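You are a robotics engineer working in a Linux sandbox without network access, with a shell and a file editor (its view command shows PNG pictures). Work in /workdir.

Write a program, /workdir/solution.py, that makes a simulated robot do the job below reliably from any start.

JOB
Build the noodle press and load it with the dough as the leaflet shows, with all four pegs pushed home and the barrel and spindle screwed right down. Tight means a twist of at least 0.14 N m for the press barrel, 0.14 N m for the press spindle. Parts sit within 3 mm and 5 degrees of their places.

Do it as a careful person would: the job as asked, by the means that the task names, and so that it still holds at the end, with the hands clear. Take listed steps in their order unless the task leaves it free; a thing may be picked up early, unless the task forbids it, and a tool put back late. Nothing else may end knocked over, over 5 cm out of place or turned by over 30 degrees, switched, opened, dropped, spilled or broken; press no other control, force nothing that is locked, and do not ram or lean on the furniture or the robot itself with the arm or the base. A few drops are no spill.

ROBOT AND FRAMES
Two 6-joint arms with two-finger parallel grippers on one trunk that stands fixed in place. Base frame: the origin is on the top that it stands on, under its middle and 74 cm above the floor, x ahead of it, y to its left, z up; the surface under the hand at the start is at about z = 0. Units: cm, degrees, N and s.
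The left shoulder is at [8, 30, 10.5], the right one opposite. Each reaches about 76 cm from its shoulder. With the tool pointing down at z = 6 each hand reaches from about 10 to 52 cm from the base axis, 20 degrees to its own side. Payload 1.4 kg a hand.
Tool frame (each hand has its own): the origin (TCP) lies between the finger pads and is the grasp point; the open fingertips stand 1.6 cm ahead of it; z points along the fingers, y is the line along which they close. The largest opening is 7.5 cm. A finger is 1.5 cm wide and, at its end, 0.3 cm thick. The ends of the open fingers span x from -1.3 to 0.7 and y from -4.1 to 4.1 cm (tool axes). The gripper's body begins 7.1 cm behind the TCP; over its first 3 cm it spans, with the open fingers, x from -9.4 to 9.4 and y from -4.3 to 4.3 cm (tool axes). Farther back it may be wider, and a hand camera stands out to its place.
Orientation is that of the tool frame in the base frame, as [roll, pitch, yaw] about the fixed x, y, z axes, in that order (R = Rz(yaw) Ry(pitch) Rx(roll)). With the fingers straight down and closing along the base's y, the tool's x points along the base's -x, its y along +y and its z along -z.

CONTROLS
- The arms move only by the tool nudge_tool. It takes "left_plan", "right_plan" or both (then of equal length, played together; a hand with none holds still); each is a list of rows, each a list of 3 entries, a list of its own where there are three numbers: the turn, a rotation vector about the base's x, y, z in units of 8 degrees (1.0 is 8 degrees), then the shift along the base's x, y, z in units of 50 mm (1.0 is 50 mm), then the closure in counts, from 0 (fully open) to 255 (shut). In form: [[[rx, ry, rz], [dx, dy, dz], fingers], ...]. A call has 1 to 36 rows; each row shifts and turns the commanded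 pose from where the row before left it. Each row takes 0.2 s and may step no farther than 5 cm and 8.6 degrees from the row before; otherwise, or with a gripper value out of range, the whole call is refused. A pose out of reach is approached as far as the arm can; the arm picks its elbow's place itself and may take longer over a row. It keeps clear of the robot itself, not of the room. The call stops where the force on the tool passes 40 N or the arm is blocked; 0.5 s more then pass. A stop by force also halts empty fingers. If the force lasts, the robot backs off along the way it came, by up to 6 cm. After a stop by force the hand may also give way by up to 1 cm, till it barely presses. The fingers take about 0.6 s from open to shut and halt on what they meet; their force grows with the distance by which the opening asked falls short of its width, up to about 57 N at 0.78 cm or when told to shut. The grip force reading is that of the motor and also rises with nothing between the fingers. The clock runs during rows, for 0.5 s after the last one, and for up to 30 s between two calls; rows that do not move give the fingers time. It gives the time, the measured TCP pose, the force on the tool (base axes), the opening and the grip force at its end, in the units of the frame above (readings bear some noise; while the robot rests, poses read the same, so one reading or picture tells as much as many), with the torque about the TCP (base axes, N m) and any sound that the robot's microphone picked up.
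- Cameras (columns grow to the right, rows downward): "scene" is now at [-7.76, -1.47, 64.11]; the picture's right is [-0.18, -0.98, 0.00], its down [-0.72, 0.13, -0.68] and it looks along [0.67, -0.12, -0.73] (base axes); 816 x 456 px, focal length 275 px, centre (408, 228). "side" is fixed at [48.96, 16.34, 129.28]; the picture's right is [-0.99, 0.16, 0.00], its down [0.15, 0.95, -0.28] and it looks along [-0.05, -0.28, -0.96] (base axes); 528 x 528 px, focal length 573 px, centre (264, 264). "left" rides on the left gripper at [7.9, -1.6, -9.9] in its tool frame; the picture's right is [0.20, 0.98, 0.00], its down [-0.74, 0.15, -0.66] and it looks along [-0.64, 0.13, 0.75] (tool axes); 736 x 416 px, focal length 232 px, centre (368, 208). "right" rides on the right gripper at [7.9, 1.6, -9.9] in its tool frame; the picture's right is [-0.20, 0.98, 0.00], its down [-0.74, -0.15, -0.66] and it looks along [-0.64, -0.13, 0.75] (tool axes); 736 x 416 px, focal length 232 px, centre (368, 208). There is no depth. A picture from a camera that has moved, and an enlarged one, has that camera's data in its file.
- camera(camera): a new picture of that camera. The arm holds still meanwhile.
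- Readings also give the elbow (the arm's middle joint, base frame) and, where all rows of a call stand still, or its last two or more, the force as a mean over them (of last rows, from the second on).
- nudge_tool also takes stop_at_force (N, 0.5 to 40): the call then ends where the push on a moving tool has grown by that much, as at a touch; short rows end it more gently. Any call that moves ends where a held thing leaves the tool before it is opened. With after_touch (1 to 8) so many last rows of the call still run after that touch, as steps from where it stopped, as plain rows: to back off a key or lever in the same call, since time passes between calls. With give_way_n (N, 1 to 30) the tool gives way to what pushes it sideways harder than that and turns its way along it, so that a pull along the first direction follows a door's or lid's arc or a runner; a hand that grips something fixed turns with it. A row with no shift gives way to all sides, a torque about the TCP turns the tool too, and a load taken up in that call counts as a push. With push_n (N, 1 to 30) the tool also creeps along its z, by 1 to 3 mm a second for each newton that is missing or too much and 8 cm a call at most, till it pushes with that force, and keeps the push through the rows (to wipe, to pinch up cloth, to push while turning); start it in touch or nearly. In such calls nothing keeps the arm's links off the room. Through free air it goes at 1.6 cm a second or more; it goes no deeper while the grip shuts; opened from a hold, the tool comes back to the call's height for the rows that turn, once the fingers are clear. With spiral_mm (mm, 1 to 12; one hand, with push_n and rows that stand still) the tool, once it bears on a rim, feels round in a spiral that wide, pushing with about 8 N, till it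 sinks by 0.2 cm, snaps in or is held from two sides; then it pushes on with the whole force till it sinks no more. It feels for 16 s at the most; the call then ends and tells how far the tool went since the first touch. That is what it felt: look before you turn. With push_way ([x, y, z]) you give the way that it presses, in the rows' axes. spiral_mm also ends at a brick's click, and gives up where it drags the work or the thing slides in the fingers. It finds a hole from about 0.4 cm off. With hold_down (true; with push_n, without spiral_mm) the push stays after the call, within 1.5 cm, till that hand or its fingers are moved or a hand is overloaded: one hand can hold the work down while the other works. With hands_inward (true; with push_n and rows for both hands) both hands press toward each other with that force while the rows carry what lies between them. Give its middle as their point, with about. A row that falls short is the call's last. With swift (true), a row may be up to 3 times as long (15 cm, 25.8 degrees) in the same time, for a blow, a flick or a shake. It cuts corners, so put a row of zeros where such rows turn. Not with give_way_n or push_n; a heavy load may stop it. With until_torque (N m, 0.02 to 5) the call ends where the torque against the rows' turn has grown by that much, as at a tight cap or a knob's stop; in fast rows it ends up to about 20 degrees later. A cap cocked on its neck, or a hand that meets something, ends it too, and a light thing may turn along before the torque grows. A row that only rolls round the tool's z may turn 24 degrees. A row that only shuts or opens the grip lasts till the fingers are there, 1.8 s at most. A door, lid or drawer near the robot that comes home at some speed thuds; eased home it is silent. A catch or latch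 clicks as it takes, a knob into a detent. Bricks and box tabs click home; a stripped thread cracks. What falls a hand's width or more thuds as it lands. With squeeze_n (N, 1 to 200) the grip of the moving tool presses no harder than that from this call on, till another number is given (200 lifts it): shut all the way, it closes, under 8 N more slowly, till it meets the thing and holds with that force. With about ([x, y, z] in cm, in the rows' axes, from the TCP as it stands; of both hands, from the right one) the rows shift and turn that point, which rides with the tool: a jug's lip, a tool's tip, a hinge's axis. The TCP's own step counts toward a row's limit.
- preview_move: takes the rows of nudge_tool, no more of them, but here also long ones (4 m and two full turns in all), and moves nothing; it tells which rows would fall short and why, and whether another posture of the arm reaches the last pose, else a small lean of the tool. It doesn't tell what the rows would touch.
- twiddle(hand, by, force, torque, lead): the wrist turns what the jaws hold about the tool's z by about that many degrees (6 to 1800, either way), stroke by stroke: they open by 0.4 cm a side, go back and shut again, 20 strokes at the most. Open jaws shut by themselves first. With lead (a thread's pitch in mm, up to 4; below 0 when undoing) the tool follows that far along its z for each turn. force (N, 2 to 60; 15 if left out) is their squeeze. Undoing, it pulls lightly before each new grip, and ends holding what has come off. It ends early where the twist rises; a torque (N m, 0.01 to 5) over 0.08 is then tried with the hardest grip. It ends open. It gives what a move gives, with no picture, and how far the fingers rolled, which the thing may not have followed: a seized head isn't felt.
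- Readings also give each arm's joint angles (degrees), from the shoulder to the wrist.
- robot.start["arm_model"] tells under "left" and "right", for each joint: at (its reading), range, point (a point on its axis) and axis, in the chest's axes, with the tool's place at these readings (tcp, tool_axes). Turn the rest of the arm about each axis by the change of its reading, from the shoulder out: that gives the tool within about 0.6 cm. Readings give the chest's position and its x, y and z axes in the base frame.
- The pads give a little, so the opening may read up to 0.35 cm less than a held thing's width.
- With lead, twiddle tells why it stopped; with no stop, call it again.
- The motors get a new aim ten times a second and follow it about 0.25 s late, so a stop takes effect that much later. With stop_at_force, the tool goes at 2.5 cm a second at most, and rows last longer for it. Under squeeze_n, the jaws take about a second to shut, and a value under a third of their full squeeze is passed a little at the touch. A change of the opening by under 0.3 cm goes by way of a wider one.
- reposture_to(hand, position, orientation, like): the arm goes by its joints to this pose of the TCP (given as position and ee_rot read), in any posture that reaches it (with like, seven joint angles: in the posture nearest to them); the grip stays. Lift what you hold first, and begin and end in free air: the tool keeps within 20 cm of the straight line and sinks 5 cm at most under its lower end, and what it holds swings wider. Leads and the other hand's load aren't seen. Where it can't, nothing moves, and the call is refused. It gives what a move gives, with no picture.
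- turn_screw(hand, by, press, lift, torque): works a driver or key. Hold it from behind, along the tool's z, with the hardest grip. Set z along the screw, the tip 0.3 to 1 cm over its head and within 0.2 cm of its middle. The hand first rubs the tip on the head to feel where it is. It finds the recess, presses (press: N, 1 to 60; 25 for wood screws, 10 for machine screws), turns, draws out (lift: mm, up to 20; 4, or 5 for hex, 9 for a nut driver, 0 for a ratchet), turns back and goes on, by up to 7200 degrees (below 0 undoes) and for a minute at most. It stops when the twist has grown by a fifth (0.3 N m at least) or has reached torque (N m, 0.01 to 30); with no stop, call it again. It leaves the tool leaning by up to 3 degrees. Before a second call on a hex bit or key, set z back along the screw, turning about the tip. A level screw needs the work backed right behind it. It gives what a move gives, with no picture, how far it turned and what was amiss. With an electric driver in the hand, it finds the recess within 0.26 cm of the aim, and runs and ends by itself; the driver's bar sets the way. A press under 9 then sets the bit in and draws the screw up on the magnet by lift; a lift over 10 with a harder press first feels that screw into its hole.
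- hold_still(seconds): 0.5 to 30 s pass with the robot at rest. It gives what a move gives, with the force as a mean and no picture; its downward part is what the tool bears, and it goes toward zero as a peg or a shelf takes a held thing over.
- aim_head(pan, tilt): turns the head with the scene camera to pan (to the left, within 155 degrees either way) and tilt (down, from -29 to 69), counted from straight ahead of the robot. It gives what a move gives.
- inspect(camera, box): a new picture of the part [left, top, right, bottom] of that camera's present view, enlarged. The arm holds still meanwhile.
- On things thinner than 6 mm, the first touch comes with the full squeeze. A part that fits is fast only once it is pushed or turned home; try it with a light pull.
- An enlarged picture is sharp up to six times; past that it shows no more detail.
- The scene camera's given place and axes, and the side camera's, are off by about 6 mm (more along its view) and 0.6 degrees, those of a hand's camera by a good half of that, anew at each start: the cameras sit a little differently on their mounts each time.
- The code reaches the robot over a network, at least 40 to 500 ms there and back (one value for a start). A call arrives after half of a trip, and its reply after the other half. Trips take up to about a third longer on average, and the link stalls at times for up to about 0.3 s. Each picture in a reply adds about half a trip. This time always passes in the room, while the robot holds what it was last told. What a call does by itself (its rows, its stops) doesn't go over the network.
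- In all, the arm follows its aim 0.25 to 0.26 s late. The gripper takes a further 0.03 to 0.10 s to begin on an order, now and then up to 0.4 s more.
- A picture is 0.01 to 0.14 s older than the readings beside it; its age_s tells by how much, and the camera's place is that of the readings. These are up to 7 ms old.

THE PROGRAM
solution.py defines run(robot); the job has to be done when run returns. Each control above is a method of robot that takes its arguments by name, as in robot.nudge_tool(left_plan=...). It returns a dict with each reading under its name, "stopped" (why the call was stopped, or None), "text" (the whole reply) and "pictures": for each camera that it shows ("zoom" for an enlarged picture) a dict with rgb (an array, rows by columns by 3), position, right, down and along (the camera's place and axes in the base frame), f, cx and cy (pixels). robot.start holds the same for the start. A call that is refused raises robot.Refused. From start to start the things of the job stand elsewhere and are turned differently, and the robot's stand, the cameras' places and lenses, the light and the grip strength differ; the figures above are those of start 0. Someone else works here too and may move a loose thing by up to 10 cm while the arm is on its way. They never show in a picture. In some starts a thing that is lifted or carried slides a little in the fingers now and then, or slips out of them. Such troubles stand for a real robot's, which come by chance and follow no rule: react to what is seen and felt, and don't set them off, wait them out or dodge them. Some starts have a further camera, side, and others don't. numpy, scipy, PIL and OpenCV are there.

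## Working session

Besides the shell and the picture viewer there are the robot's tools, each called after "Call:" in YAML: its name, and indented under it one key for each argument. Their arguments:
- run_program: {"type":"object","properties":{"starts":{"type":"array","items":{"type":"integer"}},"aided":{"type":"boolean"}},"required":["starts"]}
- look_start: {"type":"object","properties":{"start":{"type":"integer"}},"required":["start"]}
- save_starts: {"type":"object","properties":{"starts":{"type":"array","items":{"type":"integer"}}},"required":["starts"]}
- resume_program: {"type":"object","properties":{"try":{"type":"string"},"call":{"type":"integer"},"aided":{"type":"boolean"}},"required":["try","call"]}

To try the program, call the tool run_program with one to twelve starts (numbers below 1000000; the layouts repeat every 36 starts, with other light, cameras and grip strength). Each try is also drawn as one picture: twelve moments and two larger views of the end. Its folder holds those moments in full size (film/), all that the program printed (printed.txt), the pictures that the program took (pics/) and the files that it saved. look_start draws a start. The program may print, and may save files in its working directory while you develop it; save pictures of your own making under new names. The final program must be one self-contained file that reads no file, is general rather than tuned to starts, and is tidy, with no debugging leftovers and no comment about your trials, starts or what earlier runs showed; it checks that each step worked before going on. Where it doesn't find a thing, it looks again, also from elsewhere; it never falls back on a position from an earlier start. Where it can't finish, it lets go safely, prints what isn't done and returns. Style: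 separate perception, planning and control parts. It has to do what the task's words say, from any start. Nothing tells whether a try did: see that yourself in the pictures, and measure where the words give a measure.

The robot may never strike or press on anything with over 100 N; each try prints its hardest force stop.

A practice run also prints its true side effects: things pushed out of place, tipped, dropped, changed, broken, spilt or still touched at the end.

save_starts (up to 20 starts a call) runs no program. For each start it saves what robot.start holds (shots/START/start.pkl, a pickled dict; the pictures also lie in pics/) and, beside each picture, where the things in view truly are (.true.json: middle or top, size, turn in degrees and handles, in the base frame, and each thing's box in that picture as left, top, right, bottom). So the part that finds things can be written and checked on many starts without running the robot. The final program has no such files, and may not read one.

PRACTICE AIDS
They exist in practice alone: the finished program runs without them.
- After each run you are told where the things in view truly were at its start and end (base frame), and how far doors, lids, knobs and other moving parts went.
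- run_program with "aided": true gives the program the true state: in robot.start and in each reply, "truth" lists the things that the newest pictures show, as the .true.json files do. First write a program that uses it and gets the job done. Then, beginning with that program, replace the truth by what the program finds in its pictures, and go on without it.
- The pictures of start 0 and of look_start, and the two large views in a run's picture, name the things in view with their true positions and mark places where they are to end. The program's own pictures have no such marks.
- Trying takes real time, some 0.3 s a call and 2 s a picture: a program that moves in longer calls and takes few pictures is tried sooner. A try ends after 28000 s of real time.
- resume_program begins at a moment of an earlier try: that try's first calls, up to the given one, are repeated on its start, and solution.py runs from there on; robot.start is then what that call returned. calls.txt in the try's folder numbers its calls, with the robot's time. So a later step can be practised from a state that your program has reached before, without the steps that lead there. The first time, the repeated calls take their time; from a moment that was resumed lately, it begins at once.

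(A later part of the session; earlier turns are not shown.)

```bash
cd /workdir; cat src/00* src/10_geometry.py src/20_shapes.py src/22_hand.py 2>/dev/null
```

```text
"""Builds the noodle press of the leaflet and loads it with the dough.

The file has these parts: geometry, models, perception, planning, control, and the job.
Units are cm, degrees and N; a pose is a 4 x 4 matrix in the robot's base frame.
"""
import copy
import itertools
from collections import namedtuple

import cv2
import numpy as np
from scipy.sparse.csgraph import dijkstra
from scipy.spatial import ConvexHull
from scipy.spatial.transform import Rotation

# ======================================================================
# Geometry
# ======================================================================

RAD = np.pi / 180
UP = np.array([0.0, 0.0, 1.0])
ORIGIN = np.eye(4)


def _turn_about(axis, degrees):
    i, j = (axis + 1) % 3, (axis + 2) % 3
    angle = np.asarray(degrees, float) * RAD
    T = np.zeros(angle.shape + (4, 4))
    T[..., axis, axis] = T[..., 3, 3] = 1
    T[..., i, i] = T[..., j, j] = np.cos(angle)
    T[..., j, i] = np.sin(angle)
    T[..., i, j] = -T[..., j, i]
    return T


def rot_x(degrees):
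    return _turn_about(0, degrees)


def rot_y(degrees):
    return _turn_about(1, degrees)


def rot_z(degrees):
    return _turn_about(2, degrees)


def shift(x, y=None, z=None):
    """The pose that only shifts: by three numbers, a vector, or an array of vectors."""
    vector = np.asarray(x if y is None else (x, y, z), float)
    T = np.tile(ORIGIN, vector.shape[:-1] + (1, 1))
    T[..., :3, 3] = vector
    return T


def inverse(T):
    out = np.zeros_like(T)
    out[..., :3, :3] = T[..., :3, :3].swapaxes(-1, -2)
    out[..., :3, 3:] = -out[..., :3, :3] @ T[..., :3, 3:]
    out[..., 3, 3] = 1
    return out


def apply(T, points):
    """Points carried by a pose, or by each of many poses."""
    turned = np.asarray(points, float) @ T[..., :3, :3].swapaxes(-1, -2)
    return turned + (T[:3, 3] if T.ndim == 2 else T[..., None, :3, 3])


def unit(v):
    v = np.asarray(v, float)
    return v / np.maximum(np.linalg.norm(v, axis=-1, keepdims=True), 1e-9)


def length(v):
    return float(np.linalg.norm(v))


def wrap(degrees, period=360.0):
    return (degrees + period / 2) % period - period / 2


def azimuth(v):
    return float(np.arctan2(v[1], v[0]) / RAD)


def yaw_of(T):
    return azimuth(T[:3, 0])


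def angle_between(a, b):
    return float(np.arccos(np.clip(unit(a) @ unit(b), -1, 1)) / RAD)


def tilt_of(T):
    return angle_between(T[:3, 2], UP)


def level(T):
    """The pose with the same origin and heading, standing upright."""
    return shift(T[:3, 3]) @ rot_z(yaw_of(T))


def moved(T, step):
    """T turned about its origin by step[:3] (radians) and shifted by step[3:]; either may be many."""
    step = np.asarray(step, float)
    turn = Rotation.from_rotvec(step[..., :3].copy()).as_matrix() @ T[..., :3, :3]
    out = shift(T[..., :3, 3] + step[..., 3:])
    out[..., :3, :3] = turn
    return out


def step_between(A, B):
    """The step that moves pose A to pose B."""
    turn = Rotation.from_matrix(B[..., :3, :3] @ A[..., :3, :3].swapaxes(-1, -2)).as_rotvec()
    return np.concatenate([turn, B[..., :3, 3] - A[..., :3, 3]], -1)


def distance_between(A, B):
    """How far two poses lie apart: cm and degrees."""
    step = step_between(A, B)
    return length(step[3:]), length(step[:3]) / RAD


def straight(A, B, spacing=1.0):
    """Poses on the straight way from A to B, without A; three degrees count as one cm."""
    move, turn = distance_between(A, B)
    count = int(max(move, turn / 3) / spacing) + 1
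    return moved(A, np.outer(np.arange(1, count + 1) / count, step_between(A, B)))


def turned_about(point, axis, degrees):
    """The motion, or motions, that turn the world about an axis through a point."""
    turn = np.multiply.outer(np.asarray(degrees, float) * RAD, np.r_[unit(axis), 0, 0, 0])
    return moved(shift(point), turn) @ shift(-np.asarray(point, float))


def spread(turn, move):
    """Covariance of a step from standard deviations in degrees and cm."""
    return np.diag(np.r_[np.broadcast_to(turn, 3) * RAD, np.broadcast_to(move, 3)] ** 2)


def along(corners, spacing):
    """Points on a chain of straight lines, no farther apart than spacing."""
    corners = np.asarray(corners, float)
    pieces = [np.linspace(a, b, int(length((b - a)[:3]) / spacing) + 1, endpoint=False)
              for a, b in zip(corners, corners[1:])]
    return np.concatenate(pieces + [corners[-1:]])


# ======================================================================
# Models: shapes
# ======================================================================

def rectangle(hx, hy, z, x=0.0, y=0.0):
    return np.array([[x - hx, y - hy, z], [x + hx, y - hy, z], [x + hx, y + hy, z], [x - hx, y + hy, z]])


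class Shape:
    """A rigid thing: convex solids, and the edges that a camera sees on it."""

    def __init__(self, spacing=0.3):
        self.spacing = spacing
        self.corners = []          # vertices of each convex solid
        self.planes = []           # its faces as rows (normal, offset)
        self.points = np.zeros((0, 3))
        self.tangents = np.zeros((0, 3))
        self.weights = np.zeros(0)
        self.cones = []            # (frame, r0, z0, r1, z1, spacing): their outlines depend on the view
        self._bounds = []

    def solid(self, corners):
        corners = np.asarray(corners, float)
        self.corners.append(corners)
        self.planes.append(np.unique(np.round(ConvexHull(corners).equations, 5), axis=0))
        return self

    def block(self, low, high):
        return self.solid(list(itertools.product(*zip(low, high))))

    def _stack(self, rims, heights):
        """One solid for each run of rims between two steps."""
        cuts = [0] + [k + 1 for k in range(len(rims) - 1) if heights[k + 1] == heights[k]] + [len(rims)]
        for a, b in zip(cuts, cuts[1:]):
            self.solid(np.concatenate(rims[a:b]))

    def mark(self, points, tangents, weight):
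        points = np.asarray(points, float)
        self.points = np.r_[self.points, points]
        self.tangents = np.r_[self.tangents, np.broadcast_to(tangents, points.shape)]
        self.weights = np.r_[self.weights, np.full(len(points), weight)]

    def line(self, a, b, weight=1.0):
        a, b = np.asarray(a, float), np.asarray(b, float)
        if length(b - a) > 0.2:
            count = int(np.ceil(np.clip(length(b - a) / self.spacing, 1, 30)))
            self.mark(a + np.outer((np.arange(count) + 0.5) / count, b - a), unit(b - a), weight)

    def loop(self, corners, weight=1.0):
        for a, b in zip(corners, np.roll(corners, -1, axis=0)):
            self.line(a, b, weight)

    def ring(self, radius, z, weight=1.0, frame=ORIGIN):
        count = int(np.clip(2 * np.pi * radius / self.spacing, 16, 80))
        angle = np.arange(count) * 2 * np.pi / count
        c, s = np.cos(angle), np.sin(angle)
        self.mark(apply(frame, np.c_[radius * c, radius * s, np.full(count, z)]),
                  np.c_[-s, c, 0 * c] @ frame[:3, :3].T, weight)

    def loft(self, sections, frame=ORIGIN, weight=1.0):
        """A square bar from sections (z, half width along x, half width along y)."""
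        rims = [apply(frame, rectangle(hx, hy, z)) for z, hx, hy in sections]
        for k, rim in enumerate(rims):
            near = [sections[n] for n in (k - 1, k + 1) if 0 <= n < len(sections)]
            for side in range(4):
                across = 2 if side % 2 == 0 else 1
                flush = len(near) == 2 and all(n[across] == sections[k][across] for n in near)
                if not flush:
                    self.line(rim[side], rim[(side + 1) % 4], weight * (1.0 if len(near) == 1 else 0.4))
        for lower, upper in zip(rims, rims[1:]):
            for a, b in zip(lower, upper):
                self.line(a, b, weight)
        self._stack(rims, [section[0] for section in sections])
        return self

    def lathe(self, profile, frame=ORIGIN):
        """A turned body from profile points (radius, z, weight of the ring there)."""
        circle = rot_z(np.arange(16) * 22.5)[:, :3, 0]
        for radius, z, weight in profile:
            if weight:
                self.ring(radius, z, weight, frame)
        for (r0, z0, _), (r1, z1, _) in zip(profile, profile[1:]):
            if z1 - z0 > 0.35:
                self.cones.append((frame, r0, z0, r1, z1, self.spacing))
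        self._stack([apply(frame, circle * r + UP * z) for r, z, _ in profile], [p[1] for p in profile])
        return self

    def joined(self, other, T):
        """A new shape of this one and another that stands in it at T."""
        both, back = Shape(), inverse(T)
        both.corners = self.corners + [apply(T, corners) for corners in other.corners]
        both.planes = self.planes + [planes @ back for planes in other.planes]
        both.points = np.r_[self.points, apply(T, other.points)]
        both.tangents = np.r_[self.tangents, other.tangents @ T[:3, :3].T]
        both.weights = np.r_[self.weights, other.weights]
        both.cones = self.cones + [(T @ cone[0],) + cone[1:] for cone in other.cones]
        return both

    def edges(self, eye):
        """Points, tangents and weights of the edges and outlines for an eye in the shape's frame."""
        points, tangents, weights = [self.points], [self.tangents], [self.weights]
        for frame, r0, z0, r1, z1, spacing in self.cones:
            e = apply(inverse(frame), eye)
            cosine = (r0 + (r1 - r0) / (z1 - z0) * (e[2] - z0)) / max(length(e[:2]), 1e-6)
            if abs(cosine) < 0.98:
                count = int(np.ceil(np.hypot(z1 - z0, r1 - r0) / spacing))
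                for side in (-1, 1):
                    angle = np.arctan2(e[1], e[0]) + side * np.arccos(cosine)
                    out = np.array([np.cos(angle), np.sin(angle), 0])
                    a, b = apply(frame, [out * r0 + UP * z0, out * r1 + UP * z1])
                    points.append(a + np.outer((np.arange(count) + 0.5) / count, b - a))
                    tangents.append(np.tile(unit(b - a), (count, 1)))
                    weights.append(np.ones(count))
        return np.concatenate(points), np.concatenate(tangents), np.concatenate(weights)

    def on_outline(self, eye, points, tangents):
        side = 0.06 * unit(np.cross(tangents, points - eye))
        left, right = (self.hides(eye, eye + 3 * (points + s * side - eye), 0.0) for s in (1, -1))
        return left != right

    def visible_edges(self, eye, count):
        """About count edge points that the eye sees; those of the outline weigh most."""
        points, tangents, weights = self.edges(eye)
        seen = np.flatnonzero(~self.hides(eye, points))
        seen = seen[::len(seen) // count + 1]
        points, tangents = points[seen], tangents[seen]
        return points, tangents, np.where(self.on_outline(eye, points, tangents), 1.0, 0.6 * weights[seen])

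    def hides(self, eye, points, grow=-0.02):
        """Which points lie behind the shape for this eye; all in the shape's frame."""
        hidden = np.zeros(len(points), bool)
        rays = points - eye
        heading = unit(rays)
        for planes, (centre, radius) in zip(self.planes, self.bounds()):
            aside = (centre - eye) @ (centre - eye) - (heading @ (centre - eye)) ** 2
            near = np.flatnonzero(aside < (radius + 2 * abs(grow)) ** 2)
            if len(near):
                start = planes[:, :3] @ eye + planes[:, 3] - grow
                rate = rays[near] @ planes[:, :3].T
                with np.errstate(divide='ignore', invalid='ignore'):
                    cross = -start / rate
                enter = np.where(rate < 0, cross, 0).max(1)
                leave = np.where(rate >= 0, cross, 1).min(1)
                hidden[near] |= np.maximum(enter, 0) < np.minimum(leave, 1)
        return hidden

    def bounds(self):
        """A ball round each solid."""
        for corners in self.corners[len(self._bounds):]:
            centre = (corners.min(0) + corners.max(0)) / 2
            self._bounds.append((centre, np.linalg.norm(corners - centre, axis=1).max()))
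        return self._bounds

    def vertices(self):
        return np.concatenate(self.corners)

    def middle(self):
        vertices = self.vertices()
        return (vertices.min(0) + vertices.max(0)) / 2

    def skin(self, spacing):
        """Evenly spread points on the edges and faces, to test the shape against others."""
        pool = [self.vertices(), self.points, self.core(400, 1.0)]
        kept = []
        for point in np.concatenate(pool):
            if not kept or np.linalg.norm(np.array(kept) - point, axis=1).min() > spacing:
                kept.append(point)
        return np.array(kept)

    def core(self, count, size=0.75):
        """Points inside the solids, each shrunk to this size."""
        random = np.random.default_rng(0)
        areas = np.array([ConvexHull(corners).area for corners in self.corners])
        points = []
        for corners, share in zip(self.corners, areas / areas.sum()):
            a, b = corners[random.integers(len(corners), size=(2, int(count * share) + 1))]
            mixed = a + (b - a) * random.random((len(a), 1))
            points.append(corners.mean(0) + size * (mixed - corners.mean(0)))
        return np.concatenate(points)


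class Obstacles:
    """Convex solids in the base frame."""
    FAR = 3.0

    def __init__(self, bodies):
        corners = [apply(T, points) for shape, T in bodies for points in shape.corners]
        self.planes = [planes @ inverse(T) for shape, T in bodies for planes in shape.planes]
        self.low = np.array([points.min(0) for points in corners]).reshape(-1, 3)
        self.high = np.array([points.max(0) for points in corners]).reshape(-1, 3)

    def gap(self, centres, radii=0.0):
        """For each row of balls, the least gap to the solids, up to FAR."""
        gaps = np.full(len(centres), self.FAR)
        reach = self.FAR + np.max(radii)
        low, high = centres.min(1) - reach, centres.max(1) + reach
        near = np.all((low[:, None] < self.high) & (high[:, None] > self.low), -1)
        for k in np.flatnonzero(near.any(0)):
            rows, planes = near[:, k], self.planes[k].astype(np.float32)
            points = centres[rows].astype(np.float32)
            outside = (planes[:, :3] @ points.reshape(-1, 3).T + planes[:, 3:]).max(0).reshape(len(points), -1)
            gaps[rows] = np.minimum(gaps[rows], (outside - radii).min(1))
        return gaps


# ======================================================================
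# Models: the hand and the arm
# ======================================================================

OPEN = 7.5
FINGER_FRONT = [(0.65, 1.55, 0.3), (0.6, -1.2, 0.8), (0.6, -5.2, 2.45), (0.6, -6.2, 2.5)]    # x, z, thickness
FINGER_BACK = [(-0.45, 1.55, 0.3), (-1.4, 0.5, 0.4), (-3.0, -1.25, 0.7), (-6.0, -3.6, 1.6), (-9.4, -4.8, 2.4)]


def finger_outline():
    """The edges of the open fingers that their own camera sees against the background."""
    shape = Shape(0.17)
    for side in (-1, 1):
        for chain in ([(0.594, 0.405, 1.0), (0.623, 0.785, -1.216), (0.597, 2.461, -5.2)],
                      [(-1.4, 0.009, 0.515), (-3.0, 0.106, -1.253), (-5.0, 0.252, -3.5)]):
            points = (np.array(chain) + [0, OPEN / 2, 0]) * [1, side, 1]
                shape.line(a, b)
        shape.mark([[0.703, side * (OPEN / 2 + 0.214), 1.39]], [0, 1, 0], 4.0)
    shape.corners.append(shape.points)
    return shape


def hand_shape(opening):
    """The hand's bulk, as far as it hides things from cameras."""
    shape = Shape().block((-9.5, -4.4, -8.2), (0.8, 4.4, -6.2)).block((-7.6, -3.2, -20), (-1.2, 3.2, -8.2))
    for side in (-1, 1):
        for outline in (FINGER_FRONT[:2] + FINGER_BACK[:3], FINGER_FRONT[1:] + FINGER_BACK[2:]):
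            shape.solid([(x, side * (opening / 2 + t * k), z) for x, z, t in outline for k in (0, 1)])
    return shape


def _finger_points():
    """Points on the edges of the finger on the side of +y, with the hand shut."""
    chains = [along([(x, k * t, z) for x, z, t in edge], spacing)
              for edge, spacing in ((FINGER_FRONT, 1.0), (FINGER_BACK, 1.1)) for k in (0, 1)]
    chains.append(along([(0.6, 2.5, -6), (-9.4, 2.5, -6)], 1.5))
    chains.append(along([(-1.0, 0.75, -1.0), (-3.0, 1.7, -3.6), (-5.0, 2.3, -5.0)], 1.3))
    return np.concatenate(chains)


FINGER_POINTS = _finger_points()
PALM_BALLS = np.concatenate([      # x, y, z, radius
    along([(0, -3.6, -7.2, 1), (0, 3.6, -7.2, 1), (-8.7, 3.6, -7.2, 1), (-8.7, -3.6, -7.2, 1),
           (-1.5, -3.6, -7.2, 1)], 2),
    along([(-4.4, 0, -10, 3.3), (-4.4, 0, -17, 3.3)], 2.5), [(-8, 0, -9.2, 2)]])
LINK_BALLS = {      # by the joint that carries them
    1: along([(0, 0, 13, 4.3), (-1, 0, 26.4, 5.2)], 5),
    2: along([(-5, 0, 1, 4.8), (-6, 0, 12, 3.9), (-6, 0, 24.5, 3.9)], 4),
    3: np.array([(0, 0, 3.5, 4.0), (0, 0, 7.4, 3.8), (-4.5, 0, 7.4, 3.9), (-7.5, 0, 7.4, 3.9)])}


def camera_balls(place):
    """Balls round a hand camera at this place in the tool frame, and round its stalk."""
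    centre = np.asarray(place) + [0.7, 0, -0.8]
    return np.r_[along([(0, 0, -11.8, 0.9), np.r_[centre + [-1.5, 0, -0.3], 0.9]], 2), [np.r_[centre, 1.7]]]


class Linkage:
    """One arm's six joints, as its motors read them."""
    LOW = np.array([-148.0, -88, 2, -88, 2, -118])
    HIGH = np.array([173.0, 118, 175, 88, 178, 118])
    UPPER_ARM, FOREARM, WRIST = 26.4, np.array([-6, 0, 24.5]), 7.4
    TOOL = np.array([4.4, 0, 16.62])
    CROOK = np.arctan2(6, 24.5) / RAD

    def __init__(self, side):
        self.sign = 1 if side == 'left' else -1
        self.foot = np.array([6, 30 * self.sign, 10.5])

    def frames(self, q):
        """The frame behind each joint, and the tool's, for one posture or many."""
        q, s = np.asarray(q, float), self.sign
        frames = [shift(self.foot) @ rot_z(-s * q[..., 0])]
        for link in (shift(2, 0, 0) @ rot_y(q[..., 1]), shift(0, 0, self.UPPER_ARM) @ rot_y(q[..., 2]),
                     shift(self.FOREARM) @ rot_y(q[..., 3]), shift(0, 0, self.WRIST) @ rot_x(s * (90 - q[..., 4])),
                     rot_z(-s * q[..., 5]), shift(self.TOOL)):
            frames.append(frames[-1] @ link)
        return frames

    def tool(self, q):
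        return self.frames(q)[-1]

    def axes(self, q):
        """Direction and a point of each joint's axis, and the tool's pose."""
        frames = self.frames(q)
        picks = zip(frames, (2, 1, 1, 1, 0, 2), (-self.sign, 1, 1, 1, -self.sign, -self.sign))
        directions = np.stack([sign * frame[..., :3, column] for frame, column, sign in picks], -2)
        return directions, np.stack([frame[..., :3, 3] for frame in frames[:6]], -2), frames[6]

    def solve(self, T):
        """Joint angles for tool poses; not numbers where the arm is too short."""
        wrist = T[..., :3, 3] - T[..., :3, :3] @ self.TOOL - self.foot
        heading = np.arctan2(wrist[..., 1], wrist[..., 0]) / RAD
        M = rot_z(-heading) @ T
        swing = np.arcsin(np.clip(-M[..., 1, 2], -1, 1)) / RAD
        pitch = (np.arctan2(M[..., 0, 2], M[..., 2, 2]) / RAD + 60) % 360 - 60
        N = rot_x(-swing) @ rot_y(-pitch) @ M
        roll = np.arctan2(N[..., 1, 0], N[..., 0, 0]) / RAD
        out = np.hypot(wrist[..., 0], wrist[..., 1]) - 2 - self.WRIST * np.sin(pitch * RAD)
        up = wrist[..., 2] - self.WRIST * np.cos(pitch * RAD)
        a, b = self.UPPER_ARM, length(self.FOREARM)
        with np.errstate(invalid='ignore'):
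            bend = np.arccos((out ** 2 + up ** 2 - a * a - b * b) / (2 * a * b))
        shoulder = (np.arctan2(out, up) - np.arctan2(b * np.sin(bend), a + b * np.cos(bend))) / RAD
        elbow = bend / RAD + self.CROOK
        return np.stack([-self.sign * heading, shoulder, elbow, pitch - shoulder - elbow,
                         90 - self.sign * swing, -self.sign * roll], -1)

    def margin(self, q):
        """Degrees left to the nearest limit or singular posture."""
        lean = np.cumsum(q[..., 1:4], -1) * RAD
        out = (2 + self.UPPER_ARM * np.sin(lean[..., 0]) + self.WRIST * np.sin(lean[..., 2])
               + length(self.FOREARM) * np.sin(lean[..., 1] - self.CROOK * RAD))
        free = np.minimum(q - self.LOW, self.HIGH - q).min(-1)
        free = np.min([free, q[..., 2] - self.CROOK - 10, 2 * (out - 9), 84 - abs(q[..., 4] - 90)], 0)
        return np.nan_to_num(free, nan=-99.0)

    def gravity(self, q, load):
        """About the torque (N m) of the arm's weight and of a load (N) at each joint."""
        directions, points, tool = self.axes(q)
        tip = tool[..., :3, 3]
        weights = [(1, points[..., 1:3, :].mean(-2), 12.8), (2, points[..., 2:4, :].mean(-2), 9.8),
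                   (3, points[..., 3:5, :].mean(-2), 4.4), (4, points[..., 4, :], 3.9),
                   (5, tip - 9 * tool[..., :3, 2], 6.4), (5, tip, load)]
        torque = np.zeros(points.shape[:-1])
        for joint, centre, weight in weights:
            lever = np.cross(centre[..., None, :] - points, -UP * weight) / 100
            torque[..., :joint + 1] += np.sum(lever * directions, -1)[..., :joint + 1]
        return torque
```

```bash
cd /workdir; cat src/25_parts.py src/28_world.py
```

```text
# ======================================================================
# Models: the parts of the press, where they go, and what else is on the table
# ======================================================================

Grip = namedtuple('Grip', 'pose width cost')


def hand_at(point, heading, tilt, pad=(0.1, 0.9)):
    """The tool, leaning toward heading by tilt and closing level, with this spot (x, z) of its pads at point."""
    return shift(point) @ rot_z(heading) @ rot_y(180 - tilt) @ shift(-pad[0], 0, -pad[1])


def tips_at(x, floor, heading, tilt):
    """Like hand_at, above the point (x, 0), with the fingertips reaching down to floor."""
    T = hand_at((x, 0, 0), heading, tilt)
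    lowest = apply(T, [(x, 0, z) for x, z, _ in (FINGER_FRONT[0], FINGER_BACK[0])])[:, 2].min()
    return shift(0, 0, floor - lowest) @ T


class Kind:
    """A sort of thing. period is its symmetry about z in degrees, 0 if it is round."""

    def __init__(self, name, shape, colour, period, grips=(), lying=(), weight=0.0, squeeze=200.0):
        self.name, self.shape, self.colour, self.period = name, shape, colour, period
        self.weight, self.squeeze = weight, squeeze
        self.grips = list(grips)
        self.turns = rot_z(np.arange(0, 360, period or 15))
        self.rests = [ORIGIN] + [self.laid(turn) for turn in lying]
        self.skin = shape.skin(max(0.9, np.ptp(shape.vertices(), axis=0).max() / 14))
        self.core = shape.core(30)
        self.bulk = length(np.ptp(shape.vertices(), axis=0))

    def laid(self, turn):
        """The thing turned so, with its lowest point on a surface and its middle over the origin."""
        middle = apply(turn, self.shape.middle())
        return shift(-middle[0], -middle[1], -apply(turn, self.shape.vertices())[:, 2].min()) @ turn


POST_X = 8.0
BASE_TOP, TENON = 2.7, 2.0
BED_Z, BEAM_Z, POST_TOP = 8.8, 21.4, 26.0
BED_TOP, BEAM_TOP = BED_Z + 1.7, BEAM_Z + 2.0
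COLLAR_TOP = BED_Z + 2.57
DIE_Z = COLLAR_TOP - 0.54
DOUGH_Z = DIE_Z + 1.5
PLUNGER_Z = DOUGH_Z + 2.8
BARREL_TOP = BED_TOP + 6.2


def board(half_width, height, slot):
    shape = Shape(0.5).loft([(0, 11.5, half_width), (height, 11.5, half_width)])
    for side in (-1, 1):
        shape.loop(rectangle(0.86, slot, height, side * POST_X), 1.6)
    shape.spacing = 0.3
    return shape


def make_base():
    shape = board(5.5, BASE_TOP, 1.56).lathe([(3.5, BASE_TOP, 0.2), (3.5, 3.2, 0.25)])
    grips = [Grip(tips_at(0, BASE_TOP + 0.05, heading, tilt), 7.0, tilt / 60)
             for heading in range(0, 180, 15) for tilt in (0, 15, 30, 42)]
    return Kind('base', shape, 'red wood', 180, grips, weight=4.5)


def make_post():
    shape = Shape(0.4).loft([(0, 0.5, 1.2), (0.4, 0.8, 1.5), (TENON, 0.8, 1.5), (TENON, 0.8, 2.79), (8.1, 0.8, 2.79),
                             (8.1, 0.8, 1.8), (20.2, 0.8, 1.8), (20.7, 0.8, 1.5), (20.7, 0.8, 1.2), (24.8, 0.8, 1.2),
                             (25.3, 0.5, 0.9)])
    for x, z in itertools.product((-0.8, 0.8), (9.86, 22.68)):
        shape.loop([(x, -0.54, z), (x, 0.54, z), (x, 0.54, z + 1.1), (x, -0.54, z + 1.1)], 1.6)
    grips = [Grip(hand_at((0, 0, z), 90, tilt, (0, -0.3)), 1.6, abs(tilt - 60) / 60 + abs(z - 12.5) / 10)
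             for z in (12.5, 16) for tilt in (50, 62, 75, 90)]
    grips += [Grip(hand_at((0, 0, 12.5), 0, tilt, (0.2, 1.1)), 3.6, 2 + abs(tilt - 75) / 60)
              for tilt in (55, 70, 90, 110)]
    return Kind('post', shape, 'pale wood', 180, grips, [rot_y(90)], weight=1.0)


def make_bowl():
    shape = Shape(0.35).lathe([(2.95, 0, 1), (4.73, 2.24, 0.15), (5.0, 4.4, 1.6)])
    wall = shift(4.8, 0, 3.6) @ rot_y(7) @ shift(0, 0, -3.6)
    grips = [Grip(wall @ tips_at(0, 2.8, heading, tilt), 0.3, abs(tilt) / 40)
             for heading in (-90, 90) for tilt in (0, 15, 30, 42)]
    return Kind('bowl', shape, 'steel', 0, grips, weight=0.8, squeeze=30)


def make_bed():
    shape = board(2.8, 1.7, 1.88).lathe([(1.95, 1.7, 0.8), (1.95, 2.57, 1.5)])
    shape.ring(1.6, 2.57, 1.5)
    grips = [Grip(tips_at(0, 1.78, heading, tilt), 3.9, abs(heading - 90) / 90)
             for heading in range(0, 180, 15) for tilt in (0, 20, 35, 41, 47)]
    return Kind('bed', shape, 'red wood', 180, grips, weight=1.5)


def make_beam():
    shape = board(2.1, 2.0, 1.27)
    shape.ring(1.4, 2.0, 1.5)
    shape.ring(0.75, 2.0, 1.5)
    grips = [Grip(tips_at(x, 0.35, 0, tilt), 4.2, abs(x) / 3)
             for x in (0, -2.5) for tilt in (-15, 0, 20, 35, 41, 46)]
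    return Kind('beam', shape, 'red wood', 180, grips, [rot_x(90)], weight=1.4)


def make_peg():
    shape = Shape(0.2).loft([(0.03, 0.77, 0.77), (1.77, 0.77, 0.77)], shift(-1.6, 0, 0), 0.25)
    shape.loft([(-0.83, 0.46, 0.47), (1.7, 0.46, 0.47), (2.4, 0.26, 0.26)], shift(0, 0, 0.46) @ rot_y(90), 0.25)
    grips = [Grip(tips_at(-1.7, 0.3, 0, tilt), 1.55, 0) for tilt in (-15, 0, 20, 35, 43, 47)]
    grips += [Grip(tips_at(-1.6, 0.3, 180, tilt), 1.55, 0.3) for tilt in (-15, 0, 20, 35)]
    grips += [Grip(tips_at(-1.6, 1.02, heading, tilt), 1.55, 0.6) for heading in (-90, 90) for tilt in (32, 40, 47)]
    return Kind('peg', shape, 'dark wood', 360, grips, [rot_x(90), rot_x(-90), rot_x(180)], weight=0.1)


def make_die():
    shape = Shape(0.2).lathe([(1.38, 0, 0.4), (1.57, 0.2, 0.4), (1.57, 0.54, 0), (1.95, 0.54, 1), (1.95, 1.35, 0.4),
                              (1.8, 1.5, 0.6)])
    grips = [Grip(tips_at(0, 0.65, 0, tilt), 3.9, abs(tilt - 15) / 40) for tilt in (0, 15, 30, 42)]
    return Kind('die', shape, 'brass', 0, grips, [rot_y(180)], weight=1.0, squeeze=30)


def make_barrel():
    shape = Shape(0.25).lathe([(2.4, 0, 1), (2.4, 6.2, 1)])
    shape.ring(2.15, 6.2, 1.5)
    grips = [Grip(tips_at(0, 3.4, 0, tilt), 4.8, abs(tilt - 35) / 40) for tilt in (0, 20, 35, 45, 55)]
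    return Kind('barrel', shape, 'brass', 0, grips, [rot_y(90), rot_y(180)], weight=2.4, squeeze=30)


def make_dough():
    shape = Shape(0.2).lathe([(1.49, 0, 0.3), (1.8, 0.3, 0.6), (1.8, 2.5, 0.6), (1.49, 2.8, 0.6)])
    grips = [Grip(tips_at(0, 1.3, 0, tilt), 3.6, abs(tilt - 25) / 40) for tilt in (0, 20, 32, 45)]
    return Kind('dough', shape, 'white', 0, grips, [rot_y(90)], weight=0.3, squeeze=3.5)


def make_plunger():
    shape = Shape(0.2).lathe([(1.72, 0, 0.3), (1.9, 0.18, 0.6), (1.9, 1.4, 1), (1.0, 1.4, 0.4), (1.0, 4.6, 0.4),
                              (0.8, 4.8, 0.4)])
    grips = [Grip(tips_at(0, 2.6, 0, tilt), 2.0, abs(tilt - 25) / 40) for tilt in (0, 20, 32, 45, 55)]
    return Kind('plunger', shape, 'pale wood', 0, grips, [rot_y(105), rot_y(180)], weight=0.2, squeeze=25)


def make_spindle():
    shape = Shape(0.25).lathe([(0.65, 0, 1), (0.65, 5.5, 0), (1.5, 5.5, 1), (1.5, 7.5, 0.5), (1.3, 7.7, 0.6)])
    shape.spacing = 0.12
    for side in (-1, 1):
        shape.lathe([(0.4, 1.45, 0.4), (0.4, 3.0, 1)], shift(0, 0, 6.6) @ rot_y(90 * side))
    grips = [Grip(tips_at(0, 5.6, heading, tilt), 3.0, abs(heading) / 40)
             for heading in (-20, 0, 20) for tilt in (0, 20, 38, 46, 54)]
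    grips += [Grip(hand_at((0, 0, 3.0), 90, tilt), 1.3, 2) for tilt in (70, 85, 100)]
    return Kind('spindle', shape, 'brass', 180, grips, [rot_x(90)], weight=2.0)


TRAY_FLOOR, TRAY_RIM = 0.5, 1.3


def make_tray(name):
    """A tray with its block; the leaflet stands behind the one for the fittings."""
    shape = Shape(1.0)
    for side in (-1, 1):
        shape.block((12.3 * side, -16.7, 0), (12.72 * side, 16.7, TRAY_RIM - 0.1))
        shape.block((-12.7, 16.3 * side, 0), (12.7, 16.72 * side, TRAY_RIM - 0.1))
        for x, y, z in ((12.88, 16.87, TRAY_RIM), (12.75, 16.78, 0.05)):
            shape.line((x * side, -15, z), (x * side, 15, z), 1.5)
            shape.line((-11, y * side, z), (11, y * side, z), 1.5)
    shape.spacing = 0.6
    if name == 'frame tray':
        shape.loft([(TRAY_FLOOR, 8, 3), (2.6, 8, 3)], shift(0, 11, 0), 0.5)
    else:
        shape.loft([(TRAY_FLOOR, 2.2, 2.2), (3.1, 2.2, 2.2)], shift(7.5, 11, 0), 0.5)
    kind = Kind(name, shape, 'tray wood', 360)
    kind.core = np.array([(x, y, TRAY_FLOOR) for x in np.linspace(-11, 11, 6) for y in np.linspace(-15, 15, 7)])
    return kind


BASE, POST, BOWL, BED, BEAM, PEG = make_base(), make_post(), make_bowl(), make_bed(), make_beam(), make_peg()
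DIE, BARREL, DOUGH, PLUNGER, SPINDLE = make_die(), make_barrel(), make_dough(), make_plunger(), make_spindle()
FRAME_TRAY, FITTINGS_TRAY = make_tray('frame tray'), make_tray('fittings tray')
KIT = {BASE: 1, BED: 1, BEAM: 1, POST: 2, BOWL: 1, BARREL: 1, DIE: 1, SPINDLE: 1, DOUGH: 1, PLUNGER: 1, PEG: 4}

# A seat is a part's place in the base's frame; the part comes from the direction entry,
# meets the press when it is travel cm away, and stays in the hand till it is drop cm away.
Seat = namedtuple('Seat', 'name kind pose entry travel drop')


def seat_from_above(name, kind, x, z, meets, drop=0.0):
    return Seat(name, kind, shift(x, 0, z), UP, meets - z, drop)


def peg_seat(name, side, z):
    pose = shift(side * POST_X, 0, z) @ rot_z(90 + 90 * side)
    return Seat(name, PEG, pose, np.array([side, 0.0, 0.0]), 3.2, 2.15)


LEAFLET_ORDER = [
    seat_from_above('first post', POST, -POST_X, BASE_TOP - TENON, BASE_TOP),
    seat_from_above('second post', POST, POST_X, BASE_TOP - TENON, BASE_TOP),
    seat_from_above('bowl', BOWL, 0, BASE_TOP, BASE_TOP + 0.5),
    seat_from_above('bed', BED, 0, BED_Z, POST_TOP),
    peg_seat('first lower peg', -1, BED_TOP),
    peg_seat('second lower peg', 1, BED_TOP),
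    seat_from_above('die', DIE, 0, DIE_Z, COLLAR_TOP),
    seat_from_above('barrel', BARREL, 0, BED_TOP, DOUGH_Z),
    seat_from_above('dough', DOUGH, 0, DOUGH_Z, BARREL_TOP, BARREL_TOP - DOUGH_Z - 1.1),
    seat_from_above('plunger', PLUNGER, 0, PLUNGER_Z, BARREL_TOP),
    seat_from_above('beam', BEAM, 0, BEAM_Z, POST_TOP),
    peg_seat('first upper peg', -1, BEAM_TOP),
    peg_seat('second upper peg', 1, BEAM_TOP),
    seat_from_above('spindle', SPINDLE, 0, PLUNGER_Z + 4.8, BEAM_TOP, 2.5)]


class Estimate:
    """A pose with the covariance of its error; without one it counts as known."""

    def __init__(self, T, cov=None):
        self.T = T.copy()
        self.cov = cov


class Thing(Estimate):
    """A thing on the table. The base's shape grows as parts are added to it."""

    def __init__(self, kind, T):
        super().__init__(T)
        self.kind, self.shape = kind, kind.shape

    @property
    def centre(self):
        return apply(self.T, self.kind.shape.middle())

    def bottom(self):
        return apply(self.T, self.shape.vertices())[:, 2].min()

    def upright(self):
        return tilt_of(self.T) < 20


def make_feet():
    shape = Shape()
    for y in (-30, 30):
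        shape.block((1.5, y - 10.3, 0), (10.5, y + 10.3, 2)).lathe([(5.2, 0, 0), (5.2, 14, 0)], shift(6, y, 0))
    return shape


ARM_FEET = make_feet()
WALL = Shape().block((70, -150, -5), (90, 150, 100))
CAMERA_POLE = Shape().lathe([(6.0, 0, 0), (6.0, 4, 0), (3.0, 4, 0), (3.0, 70, 0)], shift(-8, 0, 0))
FIXTURES = ARM_FEET.joined(WALL, ORIGIN).joined(CAMERA_POLE, ORIGIN)
# The room that the leaning leaflet takes, in the frame of the fittings tray.
LEAFLET = Shape().solid([(x, y, z) for x in (-24, 24) for y, z in ((18.3, 0), (31, 30), (45, 0), (45, 30))])


class World:
    """What is known to be on the table; a part in a hand isn't among it."""

    def __init__(self):
        self.things = []

    def all(self, *kinds):
        return [thing for thing in self.things if thing.kind in kinds]

    def one(self, kind):
        return next(iter(self.all(kind)), None)

    def trays(self):
        return self.all(FRAME_TRAY, FITTINGS_TRAY)

    def floor_at(self, points):
        """The height of the surface under points."""
        floor = np.zeros(np.shape(points)[:-1])
        for tray in self.trays():
            local = np.abs(apply(inverse(tray.T), points))
            floor = np.where((local[..., 0] < 12.8) & (local[..., 1] < 16.8), TRAY_FLOOR, floor)
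        return floor

    def bodies(self, without=()):
        """Shape and pose of all that stands in an arm's way."""
        bodies = [(thing.shape, thing.T) for thing in self.things if thing not in without]
        return bodies + [(LEAFLET, tray.T) for tray in self.all(FITTINGS_TRAY)] + [(FIXTURES, ORIGIN)]
```

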